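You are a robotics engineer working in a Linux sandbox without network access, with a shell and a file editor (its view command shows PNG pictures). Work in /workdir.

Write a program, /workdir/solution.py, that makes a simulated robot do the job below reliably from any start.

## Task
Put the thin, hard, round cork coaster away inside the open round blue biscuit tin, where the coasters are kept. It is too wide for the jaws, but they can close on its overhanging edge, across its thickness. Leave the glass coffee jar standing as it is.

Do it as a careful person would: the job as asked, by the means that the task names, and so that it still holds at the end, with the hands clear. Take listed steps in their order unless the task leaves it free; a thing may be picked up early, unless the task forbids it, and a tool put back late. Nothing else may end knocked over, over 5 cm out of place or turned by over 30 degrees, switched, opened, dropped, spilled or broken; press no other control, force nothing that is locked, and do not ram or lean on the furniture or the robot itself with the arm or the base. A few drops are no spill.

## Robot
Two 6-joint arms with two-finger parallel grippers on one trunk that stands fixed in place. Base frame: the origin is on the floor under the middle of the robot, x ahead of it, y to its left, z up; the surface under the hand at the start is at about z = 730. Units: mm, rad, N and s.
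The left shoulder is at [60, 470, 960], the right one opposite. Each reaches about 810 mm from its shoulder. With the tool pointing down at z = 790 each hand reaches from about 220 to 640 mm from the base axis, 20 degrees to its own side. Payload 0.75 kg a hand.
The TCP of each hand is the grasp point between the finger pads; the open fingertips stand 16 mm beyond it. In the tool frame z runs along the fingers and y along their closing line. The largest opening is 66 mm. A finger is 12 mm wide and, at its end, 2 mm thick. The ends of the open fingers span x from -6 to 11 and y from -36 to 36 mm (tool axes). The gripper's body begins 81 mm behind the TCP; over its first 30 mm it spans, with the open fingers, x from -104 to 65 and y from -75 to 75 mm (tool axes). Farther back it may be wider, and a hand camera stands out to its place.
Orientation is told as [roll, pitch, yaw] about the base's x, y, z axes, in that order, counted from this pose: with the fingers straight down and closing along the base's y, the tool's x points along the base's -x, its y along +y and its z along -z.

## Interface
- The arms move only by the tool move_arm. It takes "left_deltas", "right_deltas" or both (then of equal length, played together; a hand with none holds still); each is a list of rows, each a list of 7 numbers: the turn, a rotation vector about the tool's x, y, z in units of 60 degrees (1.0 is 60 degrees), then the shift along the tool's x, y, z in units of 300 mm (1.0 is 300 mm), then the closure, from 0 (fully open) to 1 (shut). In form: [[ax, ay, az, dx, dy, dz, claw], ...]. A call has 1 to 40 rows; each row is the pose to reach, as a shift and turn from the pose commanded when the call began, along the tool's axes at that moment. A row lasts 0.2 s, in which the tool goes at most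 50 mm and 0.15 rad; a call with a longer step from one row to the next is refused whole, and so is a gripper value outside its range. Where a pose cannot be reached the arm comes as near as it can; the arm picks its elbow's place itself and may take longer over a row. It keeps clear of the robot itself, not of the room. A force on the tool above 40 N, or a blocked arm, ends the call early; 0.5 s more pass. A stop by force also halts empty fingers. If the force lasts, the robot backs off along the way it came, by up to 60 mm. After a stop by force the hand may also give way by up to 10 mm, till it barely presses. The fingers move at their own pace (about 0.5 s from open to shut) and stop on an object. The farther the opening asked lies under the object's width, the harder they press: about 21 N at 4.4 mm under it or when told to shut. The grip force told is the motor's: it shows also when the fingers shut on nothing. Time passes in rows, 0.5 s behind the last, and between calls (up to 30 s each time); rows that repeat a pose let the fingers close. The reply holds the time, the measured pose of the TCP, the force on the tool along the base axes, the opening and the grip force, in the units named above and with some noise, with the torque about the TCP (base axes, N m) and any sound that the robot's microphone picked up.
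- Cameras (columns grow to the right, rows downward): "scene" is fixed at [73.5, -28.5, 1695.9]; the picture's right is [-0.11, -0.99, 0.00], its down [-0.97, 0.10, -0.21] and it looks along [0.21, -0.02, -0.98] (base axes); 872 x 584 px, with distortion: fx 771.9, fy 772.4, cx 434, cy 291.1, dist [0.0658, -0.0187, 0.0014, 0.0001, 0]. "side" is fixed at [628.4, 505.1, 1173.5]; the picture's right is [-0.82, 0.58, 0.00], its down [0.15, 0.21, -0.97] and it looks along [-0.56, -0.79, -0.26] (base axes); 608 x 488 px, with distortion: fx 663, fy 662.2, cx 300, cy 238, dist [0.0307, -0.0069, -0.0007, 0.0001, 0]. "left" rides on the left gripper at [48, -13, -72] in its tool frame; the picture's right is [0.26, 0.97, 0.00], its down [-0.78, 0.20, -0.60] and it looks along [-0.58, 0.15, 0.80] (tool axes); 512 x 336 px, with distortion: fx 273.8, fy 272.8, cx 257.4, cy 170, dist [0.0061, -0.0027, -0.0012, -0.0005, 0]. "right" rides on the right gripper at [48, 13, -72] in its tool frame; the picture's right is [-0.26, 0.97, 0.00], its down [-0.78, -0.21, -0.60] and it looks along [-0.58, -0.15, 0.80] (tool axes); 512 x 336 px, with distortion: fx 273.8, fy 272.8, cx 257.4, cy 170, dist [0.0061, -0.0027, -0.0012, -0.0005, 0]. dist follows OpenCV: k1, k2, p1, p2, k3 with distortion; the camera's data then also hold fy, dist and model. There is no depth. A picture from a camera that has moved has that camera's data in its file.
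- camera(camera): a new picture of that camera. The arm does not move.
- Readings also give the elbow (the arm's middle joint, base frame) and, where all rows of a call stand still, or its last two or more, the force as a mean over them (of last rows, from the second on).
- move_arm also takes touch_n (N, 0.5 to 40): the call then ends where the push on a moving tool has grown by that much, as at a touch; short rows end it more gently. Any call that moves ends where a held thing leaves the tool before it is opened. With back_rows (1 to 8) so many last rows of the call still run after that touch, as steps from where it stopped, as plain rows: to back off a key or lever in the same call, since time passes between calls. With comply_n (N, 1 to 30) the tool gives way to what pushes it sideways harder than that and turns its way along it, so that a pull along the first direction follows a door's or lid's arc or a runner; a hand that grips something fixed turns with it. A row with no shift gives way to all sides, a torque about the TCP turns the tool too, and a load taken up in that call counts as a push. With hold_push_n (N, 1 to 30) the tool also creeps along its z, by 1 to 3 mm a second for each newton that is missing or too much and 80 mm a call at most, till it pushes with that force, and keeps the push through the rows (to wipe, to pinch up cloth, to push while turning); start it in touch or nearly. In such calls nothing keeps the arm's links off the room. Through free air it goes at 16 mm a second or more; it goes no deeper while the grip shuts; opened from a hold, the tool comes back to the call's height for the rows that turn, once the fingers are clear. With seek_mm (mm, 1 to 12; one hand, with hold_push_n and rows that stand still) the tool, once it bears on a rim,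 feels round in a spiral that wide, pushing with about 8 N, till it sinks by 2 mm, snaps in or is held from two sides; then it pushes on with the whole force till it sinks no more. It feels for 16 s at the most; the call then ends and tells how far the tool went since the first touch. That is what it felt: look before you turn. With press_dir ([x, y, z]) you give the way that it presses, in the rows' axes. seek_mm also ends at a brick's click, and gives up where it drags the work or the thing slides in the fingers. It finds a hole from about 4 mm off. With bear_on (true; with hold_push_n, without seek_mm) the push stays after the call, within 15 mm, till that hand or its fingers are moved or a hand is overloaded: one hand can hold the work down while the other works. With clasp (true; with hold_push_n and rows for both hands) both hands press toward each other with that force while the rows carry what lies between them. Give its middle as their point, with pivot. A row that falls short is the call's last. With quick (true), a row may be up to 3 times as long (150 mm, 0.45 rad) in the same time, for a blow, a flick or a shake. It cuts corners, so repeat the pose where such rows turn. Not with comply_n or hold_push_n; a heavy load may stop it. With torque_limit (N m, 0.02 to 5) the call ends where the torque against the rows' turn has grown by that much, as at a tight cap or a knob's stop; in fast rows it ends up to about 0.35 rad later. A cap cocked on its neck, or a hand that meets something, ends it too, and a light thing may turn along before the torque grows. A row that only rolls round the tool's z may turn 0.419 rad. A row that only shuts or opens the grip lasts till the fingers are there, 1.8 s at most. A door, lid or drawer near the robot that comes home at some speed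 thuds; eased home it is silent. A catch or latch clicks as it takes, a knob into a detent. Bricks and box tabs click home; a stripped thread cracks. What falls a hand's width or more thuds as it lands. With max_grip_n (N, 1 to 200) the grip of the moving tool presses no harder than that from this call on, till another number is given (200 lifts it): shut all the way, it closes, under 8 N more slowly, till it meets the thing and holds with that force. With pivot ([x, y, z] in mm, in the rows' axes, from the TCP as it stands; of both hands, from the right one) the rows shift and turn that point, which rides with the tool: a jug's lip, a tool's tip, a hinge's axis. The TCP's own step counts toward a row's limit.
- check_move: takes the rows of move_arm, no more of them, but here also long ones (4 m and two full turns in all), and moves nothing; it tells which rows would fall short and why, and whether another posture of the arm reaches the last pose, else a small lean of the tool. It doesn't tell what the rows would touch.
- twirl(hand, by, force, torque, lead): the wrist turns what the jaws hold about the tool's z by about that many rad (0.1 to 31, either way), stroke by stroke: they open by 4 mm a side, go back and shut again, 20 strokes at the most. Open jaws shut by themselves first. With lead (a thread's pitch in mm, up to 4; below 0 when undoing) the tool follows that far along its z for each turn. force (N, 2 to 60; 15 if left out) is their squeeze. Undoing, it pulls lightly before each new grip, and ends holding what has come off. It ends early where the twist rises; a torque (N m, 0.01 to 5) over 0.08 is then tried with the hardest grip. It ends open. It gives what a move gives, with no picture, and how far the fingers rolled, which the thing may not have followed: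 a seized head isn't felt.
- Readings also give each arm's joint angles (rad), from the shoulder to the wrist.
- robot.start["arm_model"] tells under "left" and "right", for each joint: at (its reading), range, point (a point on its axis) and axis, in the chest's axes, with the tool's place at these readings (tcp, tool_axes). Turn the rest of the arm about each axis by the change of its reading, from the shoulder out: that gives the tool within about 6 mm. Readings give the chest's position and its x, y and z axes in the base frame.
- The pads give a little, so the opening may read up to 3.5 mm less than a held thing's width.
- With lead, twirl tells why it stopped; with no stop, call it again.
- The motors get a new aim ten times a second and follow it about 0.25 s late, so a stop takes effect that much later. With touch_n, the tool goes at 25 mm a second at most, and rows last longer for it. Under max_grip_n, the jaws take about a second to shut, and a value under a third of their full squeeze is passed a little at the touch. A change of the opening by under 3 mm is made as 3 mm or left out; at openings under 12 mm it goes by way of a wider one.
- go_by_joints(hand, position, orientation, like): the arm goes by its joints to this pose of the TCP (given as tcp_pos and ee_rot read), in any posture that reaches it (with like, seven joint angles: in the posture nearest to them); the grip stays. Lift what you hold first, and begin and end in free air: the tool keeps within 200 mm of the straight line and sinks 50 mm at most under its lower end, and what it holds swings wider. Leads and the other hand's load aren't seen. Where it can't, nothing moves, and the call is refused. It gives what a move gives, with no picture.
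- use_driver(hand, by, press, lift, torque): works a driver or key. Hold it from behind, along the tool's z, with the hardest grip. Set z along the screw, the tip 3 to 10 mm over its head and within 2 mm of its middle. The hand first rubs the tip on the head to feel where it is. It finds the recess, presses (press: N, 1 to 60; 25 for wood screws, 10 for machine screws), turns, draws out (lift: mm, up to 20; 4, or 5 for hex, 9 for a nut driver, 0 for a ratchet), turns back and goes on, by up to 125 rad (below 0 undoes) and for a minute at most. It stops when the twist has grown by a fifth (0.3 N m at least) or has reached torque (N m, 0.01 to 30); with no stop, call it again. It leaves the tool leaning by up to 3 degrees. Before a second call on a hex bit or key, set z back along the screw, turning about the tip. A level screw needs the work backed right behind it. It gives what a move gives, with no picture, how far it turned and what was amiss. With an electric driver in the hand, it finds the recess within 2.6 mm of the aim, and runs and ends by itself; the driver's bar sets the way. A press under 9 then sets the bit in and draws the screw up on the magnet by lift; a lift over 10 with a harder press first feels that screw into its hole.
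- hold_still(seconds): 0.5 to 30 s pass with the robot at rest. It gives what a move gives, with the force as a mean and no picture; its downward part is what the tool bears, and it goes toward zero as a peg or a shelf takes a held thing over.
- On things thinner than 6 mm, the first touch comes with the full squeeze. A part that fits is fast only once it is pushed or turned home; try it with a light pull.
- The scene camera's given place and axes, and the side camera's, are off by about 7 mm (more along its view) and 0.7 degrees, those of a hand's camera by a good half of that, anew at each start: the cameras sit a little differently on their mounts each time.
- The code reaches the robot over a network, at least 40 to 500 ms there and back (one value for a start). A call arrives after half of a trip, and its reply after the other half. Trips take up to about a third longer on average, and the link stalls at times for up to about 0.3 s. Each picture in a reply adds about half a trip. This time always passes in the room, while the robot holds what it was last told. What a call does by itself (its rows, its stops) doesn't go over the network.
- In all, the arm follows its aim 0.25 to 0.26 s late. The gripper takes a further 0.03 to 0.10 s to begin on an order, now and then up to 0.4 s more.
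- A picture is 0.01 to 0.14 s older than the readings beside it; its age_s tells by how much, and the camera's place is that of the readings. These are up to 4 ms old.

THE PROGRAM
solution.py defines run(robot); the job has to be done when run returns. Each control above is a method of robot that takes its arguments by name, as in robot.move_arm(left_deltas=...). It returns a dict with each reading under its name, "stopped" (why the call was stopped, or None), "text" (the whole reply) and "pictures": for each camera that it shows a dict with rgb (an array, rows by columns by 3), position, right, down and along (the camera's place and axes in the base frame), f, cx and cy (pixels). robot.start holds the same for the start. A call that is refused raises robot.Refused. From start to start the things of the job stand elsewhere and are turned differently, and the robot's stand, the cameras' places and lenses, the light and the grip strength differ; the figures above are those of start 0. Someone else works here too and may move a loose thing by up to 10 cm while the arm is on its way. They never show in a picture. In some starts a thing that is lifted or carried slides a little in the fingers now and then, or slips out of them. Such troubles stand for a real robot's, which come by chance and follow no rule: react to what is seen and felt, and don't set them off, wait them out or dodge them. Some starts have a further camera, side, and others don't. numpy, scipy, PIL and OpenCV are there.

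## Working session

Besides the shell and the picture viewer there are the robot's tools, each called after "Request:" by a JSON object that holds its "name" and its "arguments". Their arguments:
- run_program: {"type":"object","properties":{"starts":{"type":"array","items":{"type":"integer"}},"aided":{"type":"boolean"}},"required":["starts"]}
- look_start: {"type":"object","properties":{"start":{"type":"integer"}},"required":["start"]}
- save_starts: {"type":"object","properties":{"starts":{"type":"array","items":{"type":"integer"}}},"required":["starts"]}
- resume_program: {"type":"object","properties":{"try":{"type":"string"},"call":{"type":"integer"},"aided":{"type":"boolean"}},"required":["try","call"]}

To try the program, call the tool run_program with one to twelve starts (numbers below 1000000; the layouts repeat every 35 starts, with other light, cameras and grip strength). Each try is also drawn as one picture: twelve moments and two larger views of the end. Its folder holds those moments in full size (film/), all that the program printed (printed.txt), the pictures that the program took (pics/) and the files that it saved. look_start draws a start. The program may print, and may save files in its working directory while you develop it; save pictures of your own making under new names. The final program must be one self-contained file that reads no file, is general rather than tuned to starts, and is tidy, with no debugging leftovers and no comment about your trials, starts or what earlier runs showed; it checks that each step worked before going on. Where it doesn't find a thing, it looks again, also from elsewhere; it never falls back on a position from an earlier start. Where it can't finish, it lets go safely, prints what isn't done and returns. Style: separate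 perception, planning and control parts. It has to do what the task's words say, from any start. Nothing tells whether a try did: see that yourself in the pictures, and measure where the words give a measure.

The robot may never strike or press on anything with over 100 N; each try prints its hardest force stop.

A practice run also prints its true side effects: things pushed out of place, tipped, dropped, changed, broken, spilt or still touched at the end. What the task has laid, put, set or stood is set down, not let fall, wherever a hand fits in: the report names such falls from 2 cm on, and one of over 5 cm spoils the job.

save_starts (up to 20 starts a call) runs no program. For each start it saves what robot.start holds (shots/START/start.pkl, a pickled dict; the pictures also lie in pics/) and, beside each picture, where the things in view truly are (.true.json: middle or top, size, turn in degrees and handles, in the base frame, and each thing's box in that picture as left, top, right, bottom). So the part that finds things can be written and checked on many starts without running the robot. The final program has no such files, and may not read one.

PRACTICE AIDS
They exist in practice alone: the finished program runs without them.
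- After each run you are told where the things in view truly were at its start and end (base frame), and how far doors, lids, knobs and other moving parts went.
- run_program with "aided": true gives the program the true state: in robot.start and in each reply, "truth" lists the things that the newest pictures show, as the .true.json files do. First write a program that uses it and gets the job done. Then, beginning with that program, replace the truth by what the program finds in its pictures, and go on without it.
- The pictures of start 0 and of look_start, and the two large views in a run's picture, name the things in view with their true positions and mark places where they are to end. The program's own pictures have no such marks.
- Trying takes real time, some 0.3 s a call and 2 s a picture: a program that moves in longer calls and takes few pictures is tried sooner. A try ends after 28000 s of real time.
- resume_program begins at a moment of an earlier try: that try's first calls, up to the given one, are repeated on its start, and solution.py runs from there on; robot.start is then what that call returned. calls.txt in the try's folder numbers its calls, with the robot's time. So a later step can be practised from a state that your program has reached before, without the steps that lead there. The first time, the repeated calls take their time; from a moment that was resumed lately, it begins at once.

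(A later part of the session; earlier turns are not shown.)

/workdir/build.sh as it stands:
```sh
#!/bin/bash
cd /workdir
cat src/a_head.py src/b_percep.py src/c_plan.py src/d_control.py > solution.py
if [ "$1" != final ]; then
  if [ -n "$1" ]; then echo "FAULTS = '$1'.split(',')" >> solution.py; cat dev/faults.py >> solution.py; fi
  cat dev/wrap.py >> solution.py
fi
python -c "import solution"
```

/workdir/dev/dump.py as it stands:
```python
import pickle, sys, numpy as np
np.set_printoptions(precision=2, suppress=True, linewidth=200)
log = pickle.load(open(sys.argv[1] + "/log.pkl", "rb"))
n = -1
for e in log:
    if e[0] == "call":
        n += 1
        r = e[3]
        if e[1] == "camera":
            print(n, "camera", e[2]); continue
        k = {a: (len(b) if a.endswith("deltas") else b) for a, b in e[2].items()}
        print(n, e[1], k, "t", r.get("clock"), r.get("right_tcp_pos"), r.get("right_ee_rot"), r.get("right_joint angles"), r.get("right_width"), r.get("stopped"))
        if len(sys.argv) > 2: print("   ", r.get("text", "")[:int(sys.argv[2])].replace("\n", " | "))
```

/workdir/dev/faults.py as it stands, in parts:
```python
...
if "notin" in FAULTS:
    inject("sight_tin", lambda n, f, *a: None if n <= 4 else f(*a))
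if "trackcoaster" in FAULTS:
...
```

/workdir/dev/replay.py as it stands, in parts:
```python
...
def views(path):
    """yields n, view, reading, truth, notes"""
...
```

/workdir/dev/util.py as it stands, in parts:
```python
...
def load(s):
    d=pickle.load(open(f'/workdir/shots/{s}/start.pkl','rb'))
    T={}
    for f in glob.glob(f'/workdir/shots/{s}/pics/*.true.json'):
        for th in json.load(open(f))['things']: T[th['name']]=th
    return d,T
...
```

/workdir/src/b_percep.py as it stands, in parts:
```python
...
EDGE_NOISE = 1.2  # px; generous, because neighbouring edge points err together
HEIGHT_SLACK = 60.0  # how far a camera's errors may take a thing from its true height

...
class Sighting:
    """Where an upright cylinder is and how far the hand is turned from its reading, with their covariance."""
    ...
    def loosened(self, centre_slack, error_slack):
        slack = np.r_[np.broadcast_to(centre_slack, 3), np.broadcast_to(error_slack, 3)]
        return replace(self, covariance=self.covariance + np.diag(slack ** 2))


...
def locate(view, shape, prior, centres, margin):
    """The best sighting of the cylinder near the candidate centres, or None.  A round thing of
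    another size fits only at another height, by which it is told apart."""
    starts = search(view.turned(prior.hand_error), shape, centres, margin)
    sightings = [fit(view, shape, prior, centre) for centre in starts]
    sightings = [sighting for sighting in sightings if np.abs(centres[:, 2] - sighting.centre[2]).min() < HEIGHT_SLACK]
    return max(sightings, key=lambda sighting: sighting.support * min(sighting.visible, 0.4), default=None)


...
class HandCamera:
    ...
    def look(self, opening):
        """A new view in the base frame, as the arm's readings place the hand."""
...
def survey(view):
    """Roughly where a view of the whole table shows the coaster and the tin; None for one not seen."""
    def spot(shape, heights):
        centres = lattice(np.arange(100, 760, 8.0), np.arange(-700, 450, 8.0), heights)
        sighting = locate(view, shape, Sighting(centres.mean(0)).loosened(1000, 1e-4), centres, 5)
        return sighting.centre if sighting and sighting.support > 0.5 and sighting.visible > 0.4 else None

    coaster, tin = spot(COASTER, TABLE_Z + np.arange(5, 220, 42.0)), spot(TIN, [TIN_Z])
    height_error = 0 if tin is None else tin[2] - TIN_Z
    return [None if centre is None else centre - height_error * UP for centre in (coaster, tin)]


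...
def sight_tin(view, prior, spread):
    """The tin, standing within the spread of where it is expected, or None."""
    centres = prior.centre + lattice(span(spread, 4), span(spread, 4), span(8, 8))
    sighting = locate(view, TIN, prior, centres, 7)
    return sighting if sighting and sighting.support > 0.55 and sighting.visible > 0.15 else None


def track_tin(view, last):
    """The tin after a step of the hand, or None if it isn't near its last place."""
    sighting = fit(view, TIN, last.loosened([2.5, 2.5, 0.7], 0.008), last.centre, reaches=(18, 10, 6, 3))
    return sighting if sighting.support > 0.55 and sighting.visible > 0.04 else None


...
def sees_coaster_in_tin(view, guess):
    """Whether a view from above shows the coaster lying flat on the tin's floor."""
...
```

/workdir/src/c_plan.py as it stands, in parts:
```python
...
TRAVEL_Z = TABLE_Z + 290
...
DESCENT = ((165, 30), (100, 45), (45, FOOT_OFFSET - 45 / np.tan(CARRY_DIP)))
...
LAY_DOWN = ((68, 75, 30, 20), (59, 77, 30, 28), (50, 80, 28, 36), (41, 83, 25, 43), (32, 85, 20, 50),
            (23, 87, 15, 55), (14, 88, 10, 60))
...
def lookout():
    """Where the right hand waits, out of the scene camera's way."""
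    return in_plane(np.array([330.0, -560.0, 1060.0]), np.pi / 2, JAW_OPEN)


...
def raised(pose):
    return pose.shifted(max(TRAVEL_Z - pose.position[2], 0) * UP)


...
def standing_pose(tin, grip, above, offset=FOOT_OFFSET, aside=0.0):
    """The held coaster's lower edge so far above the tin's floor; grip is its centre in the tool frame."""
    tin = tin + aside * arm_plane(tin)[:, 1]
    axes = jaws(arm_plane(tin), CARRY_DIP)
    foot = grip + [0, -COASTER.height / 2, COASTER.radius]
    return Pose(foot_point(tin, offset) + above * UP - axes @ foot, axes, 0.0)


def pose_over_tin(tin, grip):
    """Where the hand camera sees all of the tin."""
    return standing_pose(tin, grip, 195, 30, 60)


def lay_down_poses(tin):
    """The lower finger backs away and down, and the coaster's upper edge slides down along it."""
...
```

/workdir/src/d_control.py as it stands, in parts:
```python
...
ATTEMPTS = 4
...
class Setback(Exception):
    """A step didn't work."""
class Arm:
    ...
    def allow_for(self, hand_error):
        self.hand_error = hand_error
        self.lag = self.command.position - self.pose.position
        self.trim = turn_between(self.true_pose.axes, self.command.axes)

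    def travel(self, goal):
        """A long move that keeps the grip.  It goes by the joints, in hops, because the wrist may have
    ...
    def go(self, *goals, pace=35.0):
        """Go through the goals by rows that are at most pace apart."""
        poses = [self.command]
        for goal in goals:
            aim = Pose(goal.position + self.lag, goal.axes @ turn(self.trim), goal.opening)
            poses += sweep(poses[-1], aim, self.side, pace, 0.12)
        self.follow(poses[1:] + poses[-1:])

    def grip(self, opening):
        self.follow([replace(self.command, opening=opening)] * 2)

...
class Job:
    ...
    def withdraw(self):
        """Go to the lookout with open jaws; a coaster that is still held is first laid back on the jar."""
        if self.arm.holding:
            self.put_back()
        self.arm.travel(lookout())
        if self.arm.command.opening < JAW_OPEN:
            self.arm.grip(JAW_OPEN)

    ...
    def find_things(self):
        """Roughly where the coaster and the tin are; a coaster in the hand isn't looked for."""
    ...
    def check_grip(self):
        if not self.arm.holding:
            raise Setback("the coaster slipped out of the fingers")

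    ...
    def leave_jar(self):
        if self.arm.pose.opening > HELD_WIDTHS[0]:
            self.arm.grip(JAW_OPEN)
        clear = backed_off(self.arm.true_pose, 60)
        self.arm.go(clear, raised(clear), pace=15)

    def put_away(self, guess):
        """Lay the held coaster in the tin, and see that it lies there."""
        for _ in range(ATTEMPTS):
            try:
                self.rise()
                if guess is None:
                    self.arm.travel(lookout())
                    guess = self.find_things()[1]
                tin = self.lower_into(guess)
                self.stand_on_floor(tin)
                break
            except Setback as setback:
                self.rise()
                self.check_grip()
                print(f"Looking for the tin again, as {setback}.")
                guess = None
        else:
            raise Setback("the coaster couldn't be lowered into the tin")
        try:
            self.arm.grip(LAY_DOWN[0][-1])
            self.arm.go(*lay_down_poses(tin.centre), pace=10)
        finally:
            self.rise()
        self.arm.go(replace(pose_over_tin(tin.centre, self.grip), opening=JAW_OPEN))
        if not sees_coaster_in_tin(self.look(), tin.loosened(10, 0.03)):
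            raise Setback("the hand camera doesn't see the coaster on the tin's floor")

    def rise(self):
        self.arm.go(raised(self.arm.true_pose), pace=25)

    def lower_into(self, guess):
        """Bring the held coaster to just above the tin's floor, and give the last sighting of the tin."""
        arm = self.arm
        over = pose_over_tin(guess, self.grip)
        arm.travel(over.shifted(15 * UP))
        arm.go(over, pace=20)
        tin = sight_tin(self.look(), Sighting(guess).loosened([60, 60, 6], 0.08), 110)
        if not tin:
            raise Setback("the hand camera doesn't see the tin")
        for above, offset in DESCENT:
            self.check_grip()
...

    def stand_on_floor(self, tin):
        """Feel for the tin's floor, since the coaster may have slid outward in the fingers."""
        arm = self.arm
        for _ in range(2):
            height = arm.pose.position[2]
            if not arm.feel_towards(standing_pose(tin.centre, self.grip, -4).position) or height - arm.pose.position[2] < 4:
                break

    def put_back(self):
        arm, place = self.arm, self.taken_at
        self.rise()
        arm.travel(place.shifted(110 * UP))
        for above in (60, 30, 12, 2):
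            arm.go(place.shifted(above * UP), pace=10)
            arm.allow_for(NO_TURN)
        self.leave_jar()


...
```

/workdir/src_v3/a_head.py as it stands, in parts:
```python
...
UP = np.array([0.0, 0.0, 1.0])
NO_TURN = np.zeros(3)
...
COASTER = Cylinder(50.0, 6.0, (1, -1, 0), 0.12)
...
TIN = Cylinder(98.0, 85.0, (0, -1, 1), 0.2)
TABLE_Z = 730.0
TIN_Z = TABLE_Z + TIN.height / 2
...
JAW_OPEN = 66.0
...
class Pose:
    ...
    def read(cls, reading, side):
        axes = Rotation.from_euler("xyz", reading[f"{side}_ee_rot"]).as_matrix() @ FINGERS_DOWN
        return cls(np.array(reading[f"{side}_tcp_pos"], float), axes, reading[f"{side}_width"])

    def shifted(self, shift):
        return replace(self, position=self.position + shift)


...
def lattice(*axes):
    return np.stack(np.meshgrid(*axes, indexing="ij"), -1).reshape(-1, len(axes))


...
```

View /workdir/viz/a.png

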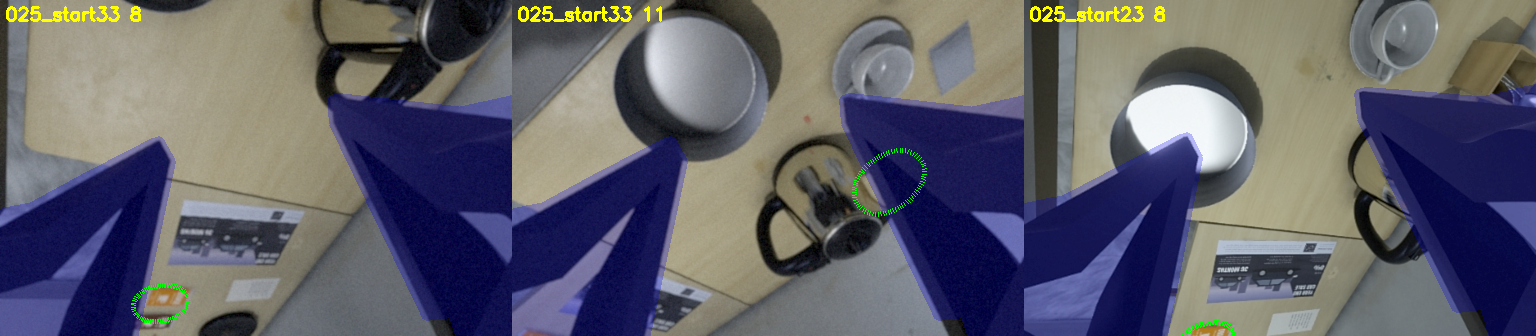

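```bash
cd /workdir && cat > dev/slide2.py <<'EOF'
import sys,pickle,numpy as np
from scipy.spatial.transform import Rotation as R
D=np.diag([-1.,1,-1])
for path in sys.argv[1:]:
    L=pickle.load(open(path+'/log.pkl','rb')); last=None; out=[]; n=-1
    for e in L:
        if e[0]=='call':
            n+=1; r=e[3]
            if 'right_tcp_pos' in r: last=r
            T={t['name']:t for t in r.get('truth') or []}
            if 'coaster' in T and 2<last['right_width']<8:
                A=R.from_euler('xyz',last['right_ee_rot']).as_matrix()@D
                g=A.T@(np.array(T['coaster']['centre'])-last['right_tcp_pos'])
                out.append(f"{n}/t{last['clock']:.0f}:({g[0]:.0f},{g[2]:.0f})")
    print(path[5:].ljust(14), ' '.join(out))
EOF
python dev/slide2.py runs/025_start4 runs/025_start12 runs/020_start102 runs/020_start107 runs/023_start103 runs/023_start111
cat > dev/survsup.py <<'EOF'
import sys; sys.path.insert(0,'dev')
from replay import *
from multiprocessing import Pool
def one(p):
    try: V=views(p)
    except Exception as e: return []
    out=[]
    for k in V:
        if not any(n[0]=='survey' for n in V[k]['notes']): continue
        v=V[k]['view']
        for shape,name,hs in ((COASTER,'coaster',TABLE_Z + np.arange(5, 220, 42.0)),(TIN,'biscuit tin',[TIN_Z])):
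            centres = lattice(np.arange(100, 760, 8.0), np.arange(-700, 450, 8.0), hs)
            s=locate(v,shape,Sighting(centres.mean(0)).loosened(1000,1e-4),centres,5)
            T=V[k]['truth'].get(name)
            if s and T and s.visible>0.4 and s.support>0.4: out.append((name,V[k]['cam'],np.linalg.norm(s.centre-T['centre'])<60,round(s.support,2),round(s.visible,2),p[5:],k))
    return out
if __name__=='__main__':
    R=sum(Pool(8).map(one,sys.argv[1:]),[])
    for name in ('coaster','biscuit tin'):
        for cam in ('scene','right'):
            for ok in (True,False):
                X=sorted([r[3:] for r in R if r[:3]==(name,cam,ok)],reverse=not ok)
                print(name,cam,ok,len(X),[(float(a),float(b),c,d) for a,b,c,d in X[:6]])
EOF
nproc; timeout 560 python dev/survsup.py runs/01[6-9]_* runs/02[0345]_*
```

```text
025_start4     25/t32:(18,51) 26/t34:(18,52) 27/t36:(18,51) 28/t37:(18,51) 39/t50:(16,29) 40/t52:(15,29) 41/t54:(12,29) 42/t56:(7,36) 43/t57:(5,39) 44/t58:(5,44) 45/t58:(5,44) 46/t59:(4,43) 47/t60:(5,44) 48/t62:(3,48) 49/t63:(2,51) 50/t64:(0,51) 51/t64:(0,51) 52/t66:(2,51) 53/t67:(3,51) 54/t68:(5,58) 55/t68:(5,58) 56/t71:(5,57) 57/t72:(5,58) 58/t72:(5,58) 59/t73:(5,58) 60/t74:(5,57) 61/t76:(4,62) 62/t77:(2,62) 63/t78:(1,62) 64/t78:(0,62) 65/t80:(2,62) 66/t81:(3,62) 67/t82:(4,62) 68/t82:(5,62) 69/t85:(5,62) 70/t86:(5,62) 71/t86:(5,62) 72/t87:(4,62) 73/t88:(4,62) 74/t90:(4,62) 75/t91:(2,62) 76/t92:(1,62) 77/t92:(-0,62) 78/t94:(2,62)
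025_start12    28/t33:(18,51) 29/t35:(18,52) 30/t36:(19,52) 31/t38:(18,51) 42/t51:(18,28) 43/t53:(19,29) 44/t54:(20,29) 45/t56:(13,30) 46/t57:(11,31) 47/t58:(11,31) 48/t58:(11,31) 49/t60:(11,32) 50/t61:(11,31) 51/t62:(8,30) 52/t64:(6,30) 53/t65:(1,30) 54/t65:(1,30) 55/t66:(4,29) 56/t68:(7,30) 57/t69:(10,30) 58/t69:(11,30) 59/t69:(12,30) 60/t72:(12,32) 61/t72:(13,32) 62/t74:(11,31) 63/t75:(11,30) 64/t75:(11,30) 65/t77:(10,31) 66/t78:(10,31) 67/t79:(8,30) 68/t80:(6,29) 69/t82:(2,30) 70/t82:(1,30) 71/t84:(4,30) 72/t85:(8,29) 73/t86:(10,30) 74/t86:(11,30) 75/t86:(10,30) 76/t89:(12,33) 77/t89:(12,33) 78/t91:(11,31) 79/t92:(11,31) 80/t92:(11,31) 81/t94:(11,31) 82/t95:(11,31) 83/t96:(8,30) 84/t98:(5,30) 85/t99:(2,30) 86/t99:(1,30) 87/t101:(5,29) 88/t102:(7,29) 89/t103:(10,30) 90/t103:(11,30) 91/t103:(10,29) 92/t106:(12,32) 93/t106:(12,33) 94/t108:(11,31) 95/t109:(11,30) 96/t109:(11,31) 97/t111:(11,30) 98/t112:(11,31) 99/t113:(13,30) 100/t115:(16,29) 101/t116:(33,28) 102/t118:(18,29) 103/t120:(19,29) 104/t121:(18,28) 105/t122:(17,28) 137/t160:(17,27) 138/t161:(18,28) 139/t163:(20,28) 140/t164:(12,29) 141/t166:(10,31) 142/t167:(10,30) 143/t167:(10,30) 144/t169:(9,29) 145/t169:(9,29) 146/t172:(9,30) 147/t172:(9,30) 148/t174:(9,29) 149/t174:(9,29) 150/t177:(9,28) 151/t180:(9,28)
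020_start102   21/t34:(33,52) 22/t37:(32,52) 23/t38:(32,52) 24/t40:(33,52) 35/t56:(30,30) 36/t58:(27,30) 37/t60:(18,29) 38/t62:(9,29) 39/t63:(5,29) 40/t65:(5,29) 41/t65:(5,29) 42/t68:(5,29) 43/t68:(5,29) 44/t71:(7,29) 45/t71:(6,29) 46/t73:(8,29) 47/t73:(8,29) 48/t79:(8,29) 49/t79:(8,29)
020_start107   21/t31:(32,52) 22/t33:(31,52) 23/t35:(32,51) 24/t36:(32,51) 35/t51:(32,29) 36/t53:(30,36) 37/t55:(22,34) 38/t56:(12,35) 39/t58:(5,35) 40/t59:(6,34) 41/t59:(6,34) 42/t62:(4,36) 43/t62:(4,36) 44/t64:(7,36) 45/t64:(7,36) 46/t66:(9,35) 47/t66:(9,35) 48/t72:(10,36) 49/t72:(10,36)
023_start103   21/t29:(24,53) 22/t31:(24,53) 23/t33:(24,58) 24/t34:(23,60) 25/t35:(24,60) 36/t49:(22,37) 37/t51:(19,38) 38/t53:(12,38) 39/t55:(5,42) 40/t56:(1,42) 41/t57:(2,42) 42/t57:(2,42) 43/t60:(2,42) 44/t60:(2,42) 45/t62:(3,47) 46/t62:(3,47) 47/t65:(4,47) 48/t65:(4,47) 49/t68:(5,46) 50/t70:(6,46)
023_start111   21/t33:(45,51) 22/t36:(44,51) 23/t37:(46,51) 24/t39:(45,51) 35/t54:(44,30) 36/t57:(39,31) 37/t58:(29,29) 38/t60:(12,30) 39/t62:(4,29) 40/t63:(4,29) 41/t63:(4,29) 42/t66:(3,36) 43/t66:(3,36) 44/t68:(7,36) 45/t68:(7,37) 46/t71:(10,37) 47/t71:(10,37) 48/t75:(12,36) 49/t77:(12,36)
2
coaster scene True 69 [(0.76, 1.0, '024_start23', 11), (0.86, 1.0, '024_start2', 11), (0.87, 1.0, '019_start105', 4), (0.88, 1.0, '018_start30', 4), (0.88, 1.0, '018_start31', 4), (0.88, 1.0, '024_start27', 11)]
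coaster scene False 2 [(0.47, 0.41, '025_start4', 51), (0.46, 0.42, '025_start4', 64)]
coaster right True 8 [(0.81, 0.57, '024_start11', 15), (0.86, 1.0, '024_start2', 15), (0.86, 1.0, '025_start4', 88), (0.87, 0.89, '025_start4', 11), (0.91, 0.56, '024_start27', 15), (0.91, 0.68, '025_start12', 15)]
coaster right False 8 [(0.72, 0.42, '025_start23', 8), (0.61, 0.74, '025_start33', 8), (0.51, 0.43, '025_start12', 61), (0.46, 1.0, '024_start27', 7), (0.46, 1.0, '024_start2', 7), (0.46, 0.5, '024_start2', 10)]
biscuit tin scene True 83 [(0.42, 1.0, '025_start12', 12), (0.42, 1.0, '025_start12', 121), (0.45, 1.0, '024_start2', 11), (0.51, 1.0, '024_start27', 11), (0.61, 1.0, '025_start4', 9), (0.69, 1.0, '016_start1', 4)]
biscuit tin scene False 0 []
biscuit tin right True 28 [(0.56, 0.59, '025_start12', 61), (0.6, 0.74, '024_start11', 87), (0.61, 0.59, '025_start12', 77), (0.62, 0.72, '025_start12', 120), (0.63, 0.63, '024_start2', 10), (0.64, 0.59, '025_start12', 93)]
biscuit tin right False 0 []
```

```bash
cd /workdir && python - <<'EOF'
def rep(a,b):
    global s
    assert s.count(a)==1,(s.count(a),a)
    s=s.replace(a,b)
p='src/b_percep.py'; s=open(p).read()
rep("HEIGHT_SLACK = 60.0  # how far a camera's errors may take a thing from its true height",
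    "SEARCH_SLACK = 60.0  # how far a camera's errors may take a thing out of the space that is searched")
rep('''    sightings = [sighting for sighting in sightings if np.abs(centres[:, 2] - sighting.centre[2]).min() < HEIGHT_SLACK]
''','''    sightings = [s for s in sightings if np.linalg.norm(centres - s.centre, axis=1).min() < SEARCH_SLACK]
''')
rep('''    return max(sightings, key=lambda sighting: sighting.support * min(sighting.visible, 0.4), default=None)''',
    '''    return max(sightings, key=lambda s: s.support * min(s.visible, 0.4), default=None)''')
rep("def spot(shape, heights):","def spot(shape, heights, support):")
rep("sighting.support > 0.5 and sighting.visible > 0.4 else None","sighting.support > support and sighting.visible > 0.4 else None")
rep("spot(COASTER, TABLE_Z + np.arange(5, 220, 42.0)), spot(TIN, [TIN_Z])","spot(COASTER, TABLE_Z + np.arange(5, 220, 42.0), 0.7), spot(TIN, [TIN_Z], 0.5)")
open(p,'w').write(s)

p='src/d_control.py'; s=open(p).read()
a=s.index('    def put_away(self, guess):'); b=s.index('    def stand_on_floor')
s=s[:a]+'''    def put_away(self, guess):
        """Lay the held coaster in the tin, and see that it lies there."""
        for _ in range(ATTEMPTS):
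            self.rise()
            tin = self.aim_at_tin(guess)
            if not tin:
                self.arm.travel(lookout())
                tin = self.aim_at_tin(self.find_things()[1])
            if not tin:
                raise Setback("the hand camera doesn't see the tin")
            guess = tin.centre
            try:
                tin = self.lower_into(tin)
                self.stand_on_floor(tin)
                break
            except Setback as setback:
                self.check_grip()
                print(f"Looking for the tin again, as {setback}.")
        else:
            raise Setback("the coaster couldn't be lowered into the tin")
        self.arm.grip(LAY_DOWN[0][-1])
        self.arm.go(*lay_down_poses(tin.centre), pace=10)
        self.rise()
        self.arm.go(replace(pose_over_tin(tin.centre, self.grip), opening=JAW_OPEN))
        if not sees_coaster_in_tin(self.look(), tin.loosened(10, 0.03)):
            raise Setback("the hand camera doesn't see the coaster on the tin's floor")

    def rise(self):
        if self.arm.command.position[2] < TRAVEL_Z - 40:
            self.arm.go(raised(self.arm.true_pose), pace=25)

    def aim_at_tin(self, guess):
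        """The tin as seen from above the guess, or None."""
        over = pose_over_tin(guess, self.grip)
        self.arm.travel(over.shifted(15 * UP))
        self.arm.go(over, pace=20)
        return sight_tin(self.look(), Sighting(guess).loosened([60, 60, 6], 0.08), 110)

    def lower_into(self, tin):
        """Bring the held coaster to just above the tin's floor, and give the last sighting of the tin."""
        arm = self.arm
        for above, offset in DESCENT:
            self.check_grip()
            arm.allow_for(tin.hand_error)
            arm.go(standing_pose(tin.centre, self.grip, above, offset), pace=15)
            view = self.look()
            seen = sight_tin(view, tin.loosened(3, 0.015), 24) if above > TIN.height else track_tin(view, tin)
            if not seen or np.linalg.norm(seen.centre - tin.centre) > 20:
                raise Setback("the tin isn't where it was")
            tin = seen
        self.check_grip()
        arm.allow_for(tin.hand_error)
        return tin

'''+s[b:]
rep('''        if self.arm.holding:
            self.put_back()
        self.arm.travel(lookout())
''','''        self.rise()
        if self.arm.holding:
            self.put_back()
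        self.arm.travel(lookout())
''')
rep('''        arm, place = self.arm, self.taken_at
        self.rise()
''','''        arm, place = self.arm, self.taken_at
''')
open(p,'w').write(s)
EOF
sed -i 's/None if n <= 4 else f(\*a))/None if n <= 2 else f(*a))/' dev/faults.py; ./build.sh noscene,notin; sed -n '/^class Job/,$p' src/d_control.py
```

```text
class Job:
    def __init__(self, robot):
        self.robot = robot
        self.arm = Arm(robot, "right")
        self.camera = HandCamera(robot)
        self.grip = None  # the held coaster's centre in the tool frame
        self.taken_at = None  # the hand's reading when it closed on the coaster
        self.lids = []  # where the lid was seen, since the jar was last lost from view

    def run(self):
        Arm(self.robot, "left").go(parking())
        self.arm.go(lookout())
        self.camera.calibrate(JAW_OPEN)
        for attempts_left in range(ATTEMPTS, -1, -1):
            coaster, tin = self.find_things()
            if lies_in(coaster, tin):
                return
            if coaster[2] < LOWEST_GRASP_Z:
                raise Setback("the coaster lies low, with no overhanging edge to take it by")
            if not attempts_left:
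                raise Setback("the coaster is still outside the tin")
            try:
                self.pick_up(coaster)
                self.put_away(tin)
                return
            except Setback as setback:
                print(f"Looking at the table again, as {setback}.")
            finally:
                self.withdraw()

    def withdraw(self):
        """Go to the lookout with open jaws; a coaster that is still held is first laid back on the jar."""
        self.rise()
        if self.arm.holding:
            self.put_back()
        self.arm.travel(lookout())
        if self.arm.command.opening < JAW_OPEN:
            self.arm.grip(JAW_OPEN)

    def look(self):
        view = self.camera.look(self.arm.pose.opening)
        return behind_held_coaster(view, self.arm.pose, self.grip) if self.arm.holding else view

    def views_of_table(self):
        """The scene camera's view, and then both cameras' views with the arm in other places."""
        yield scene_view(self.robot)
        for pose in overviews():
            self.arm.travel(pose)
            yield self.look()
            yield scene_view(self.robot)

    def find_things(self):
        """Roughly where the coaster and the tin are; a coaster in the hand isn't looked for."""
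        coaster = tin = None
        for view in self.views_of_table():
            coaster, tin = (old if old is not None else new for old, new in zip((coaster, tin), survey(view)))
            if tin is not None and (coaster is not None or self.arm.holding):
                return coaster, tin
        raise Setback(f"no camera finds the {'tin' if tin is None else 'coaster'}")

    def check_grip(self):
        if not self.arm.holding:
            raise Setback("the coaster slipped out of the fingers")

    def pick_up(self, guess):
        """Pinch the coaster as deeply as may be, since it can slide outward on the way."""
        arm = self.arm
        first = viewing_pose(guess, 80, 60, np.radians(15), JAW_OPEN)
        arm.travel(first.shifted(30 * UP))
        try:
            arm.go(first)
            if not self.camera.calibrate(JAW_OPEN):
                raise Setback("the hand camera doesn't make out the fingers")
            self.lids = []
            coaster = self.approach(self.aim_at_coaster(Sighting(guess).loosened(30, 0.08), 52))
            for _ in range(ATTEMPTS):
                room = room_to_draw(coaster.centre, np.median(self.lids, 0), arm.true_pose.axes) if self.lids else 0
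                if room < 7:
                    break
                coaster = self.approach(self.draw_out(coaster, room))
            self.pinch(coaster.centre)
        except Setback:
            if not arm.holding:
                self.leave_jar()
                raise

    def aim_at_coaster(self, prior, spread):
        sighting = sight_coaster(self.look(), prior, spread) or sight_coaster(self.look(), prior, 2 * spread)
        if not sighting:
            raise Setback("the hand camera doesn't see the coaster")
        self.arm.allow_for(sighting.hand_error * [1, 1, 0])
        return sighting

    def approach(self, coaster):
        """Bring the open jaws round the coaster's edge, and give its last sighting."""
        for _ in range(ATTEMPTS):
            self.arm.go(viewing_pose(coaster.centre, 72, 26), pace=20)
            coaster = self.aim_at_coaster(coaster.loosened(5, 0.02), 24)
            reached = self.reach_round_edge(coaster)
            if reached:
                return reached
            self.step_back(coaster)
            self.lids = []
            coaster = self.aim_at_coaster(coaster.loosened(30, 0.02), 52)
        raise Setback("the hand doesn't settle at the coaster's edge")

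    def reach_round_edge(self, coaster):
        """Step up to the coaster.  All steps go forward, so that the joints' friction acts alike in
        them; a step that misses isn't corrected on the spot, and None is returned."""
        arm, early = self.arm, 0.0
        arm.go(viewing_pose(coaster.centre, 46, 6), pace=10)
        for back, slack in ((None, None), (20, (6, 14, 5)), (0, (4, 9, 6))):
            if back is not None:
                arm.go(grasp_pose(coaster.centre, arm.true_pose.axes, back + early), pace=10)
            view = self.look()
            coaster = track_coaster(view, coaster)
            if not coaster:
                return None
            arm.allow_for(coaster.hand_error)
            tool = arm.true_pose
            if back is not None and np.any(np.abs(grasp_miss(coaster.centre, tool, back + early)) > slack):
                return None
            lid = sight_lid(view, coaster)
            if lid is not None:
                self.lids.append(lid)
            if self.lids:
                early = lid_clearance(coaster.centre, np.median(self.lids, 0), tool.axes)
        return coaster

    def step_back(self, coaster):
        self.arm.go(backed_off(self.arm.true_pose, 55), viewing_pose(coaster.centre, 100, 50), pace=20)

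    def pinch(self, coaster):
        tool = self.arm.true_pose
        self.grip = tool.axes.T @ (coaster - tool.position) * [1, 0, 1]
        self.taken_at = replace(self.arm.pose, opening=0.0)
        self.arm.grip(0.0)
        if not self.arm.holding:
            raise Setback("the fingers didn't close on the coaster")

    def draw_out(self, coaster, distance):
        """Lay the coaster down so much nearer on the lid, so that more of it overhangs, and step back."""
        arm = self.arm
        self.pinch(coaster.centre)
        start = arm.true_pose
        end = backed_off(start, distance)
        arm.go(start.shifted(36 * UP), backed_off(start, 0.7 * distance).shifted(36 * UP), pace=12)
        for _ in range(ATTEMPTS):
            self.check_grip()
            arm.allow_for(coaster.hand_error)
            arm.go(end.shifted(3 * UP), pace=12)
            if np.all(np.abs(level_plane(end.axes).T @ (arm.pose.position - end.position)) < (4, 6, 10)):
                break
        else:
            raise Setback("the hand doesn't settle over the lid")
        arm.grip(JAW_OPEN)
        coaster = replace(coaster, centre=coaster.centre + end.position - start.position)
        arm.allow_for(coaster.hand_error * [1, 1, 0])
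        self.step_back(coaster)
        return coaster

    def leave_jar(self):
        if self.arm.pose.opening > HELD_WIDTHS[0]:
            self.arm.grip(JAW_OPEN)
        clear = backed_off(self.arm.true_pose, 60)
        self.arm.go(clear, raised(clear), pace=15)

    def put_away(self, guess):
        """Lay the held coaster in the tin, and see that it lies there."""
        for _ in range(ATTEMPTS):
            self.rise()
            tin = self.aim_at_tin(guess)
            if not tin:
                self.arm.travel(lookout())
                tin = self.aim_at_tin(self.find_things()[1])
            if not tin:
                raise Setback("the hand camera doesn't see the tin")
            guess = tin.centre
            try:
                tin = self.lower_into(tin)
                self.stand_on_floor(tin)
                break
            except Setback as setback:
                self.check_grip()
                print(f"Looking for the tin again, as {setback}.")
        else:
            raise Setback("the coaster couldn't be lowered into the tin")
        self.arm.grip(LAY_DOWN[0][-1])
        self.arm.go(*lay_down_poses(tin.centre), pace=10)
        self.rise()
        self.arm.go(replace(pose_over_tin(tin.centre, self.grip), opening=JAW_OPEN))
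        if not sees_coaster_in_tin(self.look(), tin.loosened(10, 0.03)):
            raise Setback("the hand camera doesn't see the coaster on the tin's floor")

    def rise(self):
        if self.arm.command.position[2] < TRAVEL_Z - 40:
            self.arm.go(raised(self.arm.true_pose), pace=25)

    def aim_at_tin(self, guess):
        """The tin as seen from above the guess, or None."""
        over = pose_over_tin(guess, self.grip)
        self.arm.travel(over.shifted(15 * UP))
        self.arm.go(over, pace=20)
        return sight_tin(self.look(), Sighting(guess).loosened([60, 60, 6], 0.08), 110)

    def lower_into(self, tin):
        """Bring the held coaster to just above the tin's floor, and give the last sighting of the tin."""
        arm = self.arm
        for above, offset in DESCENT:
            self.check_grip()
            arm.allow_for(tin.hand_error)
            arm.go(standing_pose(tin.centre, self.grip, above, offset), pace=15)
            view = self.look()
            seen = sight_tin(view, tin.loosened(3, 0.015), 24) if above > TIN.height else track_tin(view, tin)
            if not seen or np.linalg.norm(seen.centre - tin.centre) > 20:
                raise Setback("the tin isn't where it was")
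            tin = seen
        self.check_grip()
        arm.allow_for(tin.hand_error)
        return tin

    def stand_on_floor(self, tin):
        """Feel for the tin's floor, since the coaster may have slid outward in the fingers."""
        arm = self.arm
        for _ in range(2):
            height = arm.pose.position[2]
            if not arm.feel_towards(standing_pose(tin.centre, self.grip, -4).position) or height - arm.pose.position[2] < 4:
                break

    def put_back(self):
        arm, place = self.arm, self.taken_at
        arm.travel(place.shifted(110 * UP))
        for above in (60, 30, 12, 2):
            arm.go(place.shifted(above * UP), pace=10)
            arm.allow_for(NO_TURN)
        self.leave_jar()


def run(robot):
    try:
        Job(robot).run()
        print("The coaster is in the tin.")
    except Setback as setback:
        print(f"Not done: the coaster isn't put away, as {setback}.")
```

```bash
cd /workdir && python dev/dump.py runs/025_start4 400 | grep -A1 -E '^(78|79|80) ' | cut -c1-600; python - <<'EOF'
p='src/d_control.py'; s=open(p).read()
a='''        for above in (60, 30, 12, 2):
            arm.go(place.shifted(above * UP), pace=10)
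            arm.allow_for(NO_TURN)
        self.leave_jar()
'''
b='''        try:
            for above in (60, 30, 12, 2):
                arm.go(place.shifted(above * UP), pace=10)
                arm.allow_for(NO_TURN)
        finally:
            self.leave_jar()
'''
assert a in s; open(p,'w').write(s.replace(a,b))
EOF
./build.sh noscene,notin
```

```text
78 go_by_joints {'hand': 'right', 'position': [376.3964878332331, -467.9197678498247, 1076.6666666666667], 'orientation': [0.08726646259971671, 0.0, -1.5642216578067099], 'like': [-0.316, -0.246, 0.0, 1.848, 0.0, 1.546, 1.5707963267948966]} t 93.7 [372.2, -469.5, 1072.5] [0.072, 0.002, -1.567] [0.0, -0.202, 0.0, 1.752, 0.002, 1.518, 1.567] 5.1 None
    clock: 93.7 | left_tcp_pos: [301.6, 430.6, 1048.4] | left_ee_rot: [-0.021, 0.007, 0.003] | left_ft_force: [0.0, -0.7, 0.6] | left_moment: [0.02, -0.02, 0.07] | left_width: 66.0 | left_grasp_force: 0.2 | left_joint angles: [0.145, -0.374, 0.0, 1.988, 0.021, 1.532, 0.147] | left_elbow: [5.9, 477.9, 1260.9] | right_tcp_pos: [372.2, -469.5, 1072.5] | right_ee_rot: [0.072, 0.002, -1.567] | right_ft_force: [-11.0, -1.5, -6.6
79 go_by_joints {'hand': 'right', 'position': [388.85669896942943, -355.55494875151976, 1093.3333333333335], 'orientation': [0.17453292519943298, 2.220446049250313e-16, -1.2358964344218806], 'like': [0.0, -0.202, 0.0, 1.752, 0.0, 1.518, 1.5707963267948966]} t 95.2 [389.5, -380.7, 1084.0] [0.141, -0.002, -1.304] [0.265, -0.152, 0.0, 1.669, 0.0, 1.484, 1.569] 0.0 stopped (right hand): the held thing left the tool; the commanded pose is now the measured one
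    clock: 95.2 | left_tcp_pos: [301.6, 430.7, 1048.5] | left_ee_rot: [-0.021, 0.007, 0.003] | left_ft_force: [1.0, -0.7, 0.3] | left_moment: [-0.02, 0.01, -0.01] | left_width: 66.0 | left_grasp_force: 0.2 | left_joint angles: [0.145, -0.374, 0.0, 1.988, 0.021, 1.532, 0.147] | left_elbow: [5.9, 477.9, 1260.9] | right_tcp_pos: [389.5, -380.7, 1084.0] | right_ee_rot: [0.141, -0.002, -1.304] | right_ft_force: [11.5, 2.9, 3.5]
80 move_arm {'right_deltas': 2} t 96.2 [389.2, -381.8, 1083.6] [0.138, -0.002, -1.307] [0.262, -0.152, 0.0, 1.67, 0.0, 1.485, 1.569] 0.0 None
    clock: 96.2 | left_tcp_pos: [301.6, 430.6, 1048.5] | left_ee_rot: [-0.021, 0.007, 0.003] | left_ft_force: [0.0, 0.0, -0.6] | left_mean force: [0.81, 0.04, -0.21] | left_moment: [0.0, -0.02, 0.02] | left_width: 66.0 | left_grasp_force: 0.1 | left_joint angles: [0.145, -0.374, 0.0, 1.988, 0.021, 1.532, 0.147] | left_elbow: [5.9, 477.9, 1260.9] | right_tcp_pos: [389.2, -381.8, 1083.6] | right_ee_rot: [0.138, -0.002, -1.30
```

Request:
{"name": "run_program", "arguments": {"starts": [33,23,6], "aided": true}}

```text
start 33: the program ran to its end; ended at 149 s after 124 calls; force stops 0; side effects: none; picture: runs/026_start33/film.png
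truly, at the start (base frame, mm): coaster middle [257.0, 180.0, 899.0], turned -90.0 degrees; biscuit tin middle [294.0, -145.0, 772.0], turned -48.0 degrees; lid middle [257.0, 180.0, 883.0], turned -90.0 degrees; coffee jar middle [257.0, 180.0, 811.0], turned -90.0 degrees; kettle switch middle [583.0, -196.0, 929.0], turned to -0.0 degrees (shut 0.0, open 14.0); cup middle [471.0, 83.0, 767.0], turned -86.0 degrees; kettle lid middle [597.0, -105.0, 924.0], turned to -0.0 degrees (shut 0.0, open 82.0); saucer middle [470.0, 100.0, 741.0], turned -90.0 degrees; electric kettle middle [592.0, -140.0, 831.0], turned -99.0 degrees; silver sachet middle [587.0, 248.0, 733.0]; matt spoon middle [704.0, 98.0, 805.0], turned -35.0 degrees; wooden cutlery holder middle [695.0, 110.0, 776.0], turned -91.0 degrees; matt spoon middle [707.0, 105.0, 802.0], turned -41.0 degrees; matt fork middle [712.0, 96.0, 806.0], turned -51.0 degrees
truly, at the end (base frame, mm): coaster middle [299.0, -125.0, 737.0], turned -113.0 degrees; biscuit tin middle [294.0, -145.0, 772.0], turned -48.0 degrees; lid middle [257.0, 180.0, 883.0], turned -90.0 degrees; coffee jar middle [257.0, 180.0, 811.0], turned -90.0 degrees; car leaflet middle [609.0, -652.0, 729.0], its own corners [[746.0, -533.0, 729.0], [451.0, -562.0, 729.0], [472.0, -771.0, 729.0], [767.0, -742.0, 730.0]], 100% lying open
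truly, parts that move: kettle switch turns from 0 (shut) to 14 (open) degrees: -0 at the start, -0 to -0 on the way, -0 at the end; kettle lid turns from 0 (shut) to 82 (open) degrees: -0 at the start, -0 to -0 on the way, -0 at the end
Looking at the table again, as the hand camera doesn't see the tin.
The coaster is in the tin.

start 23: the program ran to its end; ended at 172 s after 128 calls; force stops 0; side effects: none; picture: runs/026_start23/film.png
truly, at the start (base frame, mm): coaster middle [400.0, -45.0, 899.0], turned -90.0 degrees; biscuit tin middle [345.0, -380.0, 772.0], turned 88.0 degrees; lid middle [400.0, -45.0, 883.0], turned -90.0 degrees
truly, at the end (base frame, mm): coaster middle [367.0, -375.0, 737.0], turned -127.0 degrees; biscuit tin middle [345.0, -380.0, 772.0], turned 88.0 degrees; kettle switch middle [726.0, -421.0, 929.0], turned to -0.0 degrees (shut 0.0, open 14.0)
truly, parts that move: kettle switch turns from 0 (shut) to 14 (open) degrees: -0 at the start, -0 to -0 on the way, -0 at the end; kettle lid turns from 0 (shut) to 82 (open) degrees: -0 at the start, -0 to -0 on the way, -0 at the end
Looking at the table again, as the hand camera doesn't see the tin.
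The coaster is in the tin.

start 6: the program ran to its end; ended at 131 s after 112 calls; force stops 0; side effects: none; picture: runs/026_start6/film.png
truly, at the start (base frame, mm): coaster middle [350.0, -42.0, 899.0], turned -90.0 degrees; biscuit tin middle [382.0, -424.0, 772.0], turned 34.0 degrees; lid middle [350.0, -42.0, 883.0], turned -90.0 degrees; coffee jar middle [350.0, -42.0, 811.0], turned -90.0 degrees; cup middle [564.0, -139.0, 767.0], turned -86.0 degrees; saucer middle [563.0, -122.0, 741.0], turned -90.0 degrees; kettle switch middle [676.0, -418.0, 929.0], turned to -0.0 degrees (shut 0.0, open 14.0); silver sachet middle [537.0, 198.0, 733.0]; kettle lid middle [690.0, -327.0, 924.0], turned to -0.0 degrees (shut 0.0, open 82.0)
truly, at the end (base frame, mm): coaster middle [406.0, -417.0, 737.0], turned -146.0 degrees; biscuit tin middle [382.0, -424.0, 772.0], turned 34.0 degrees; kettle switch middle [676.0, -418.0, 929.0], turned to -0.0 degrees (shut 0.0, open 14.0); car leaflet middle [559.0, -702.0, 729.0], its own corners [[696.0, -583.0, 729.0], [401.0, -612.0, 729.0], [422.0, -821.0, 729.0], [717.0, -792.0, 730.0]], 100% lying open
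truly, parts that move: kettle switch turns from 0 (shut) to 14 (open) degrees: -0 at the start, -0 to -0 on the way, -0 at the end; kettle lid turns from 0 (shut) to 82 (open) degrees: -0 at the start, -0 to -0 on the way, -0 at the end
Looking at the table again, as the hand camera doesn't see the tin.
The coaster is in the tin.
```

```bash
cd /workdir && ls runs | tail -4 && ./build.sh tinoff,coasteroff && tail -5 solution.py
```

```text
025_start4
026_start23
026_start33
026_start6
def run(robot):
    try:
        _run(Spy(robot))
    finally:
        pickle.dump(LOG, open("log.pkl", "wb"))
```

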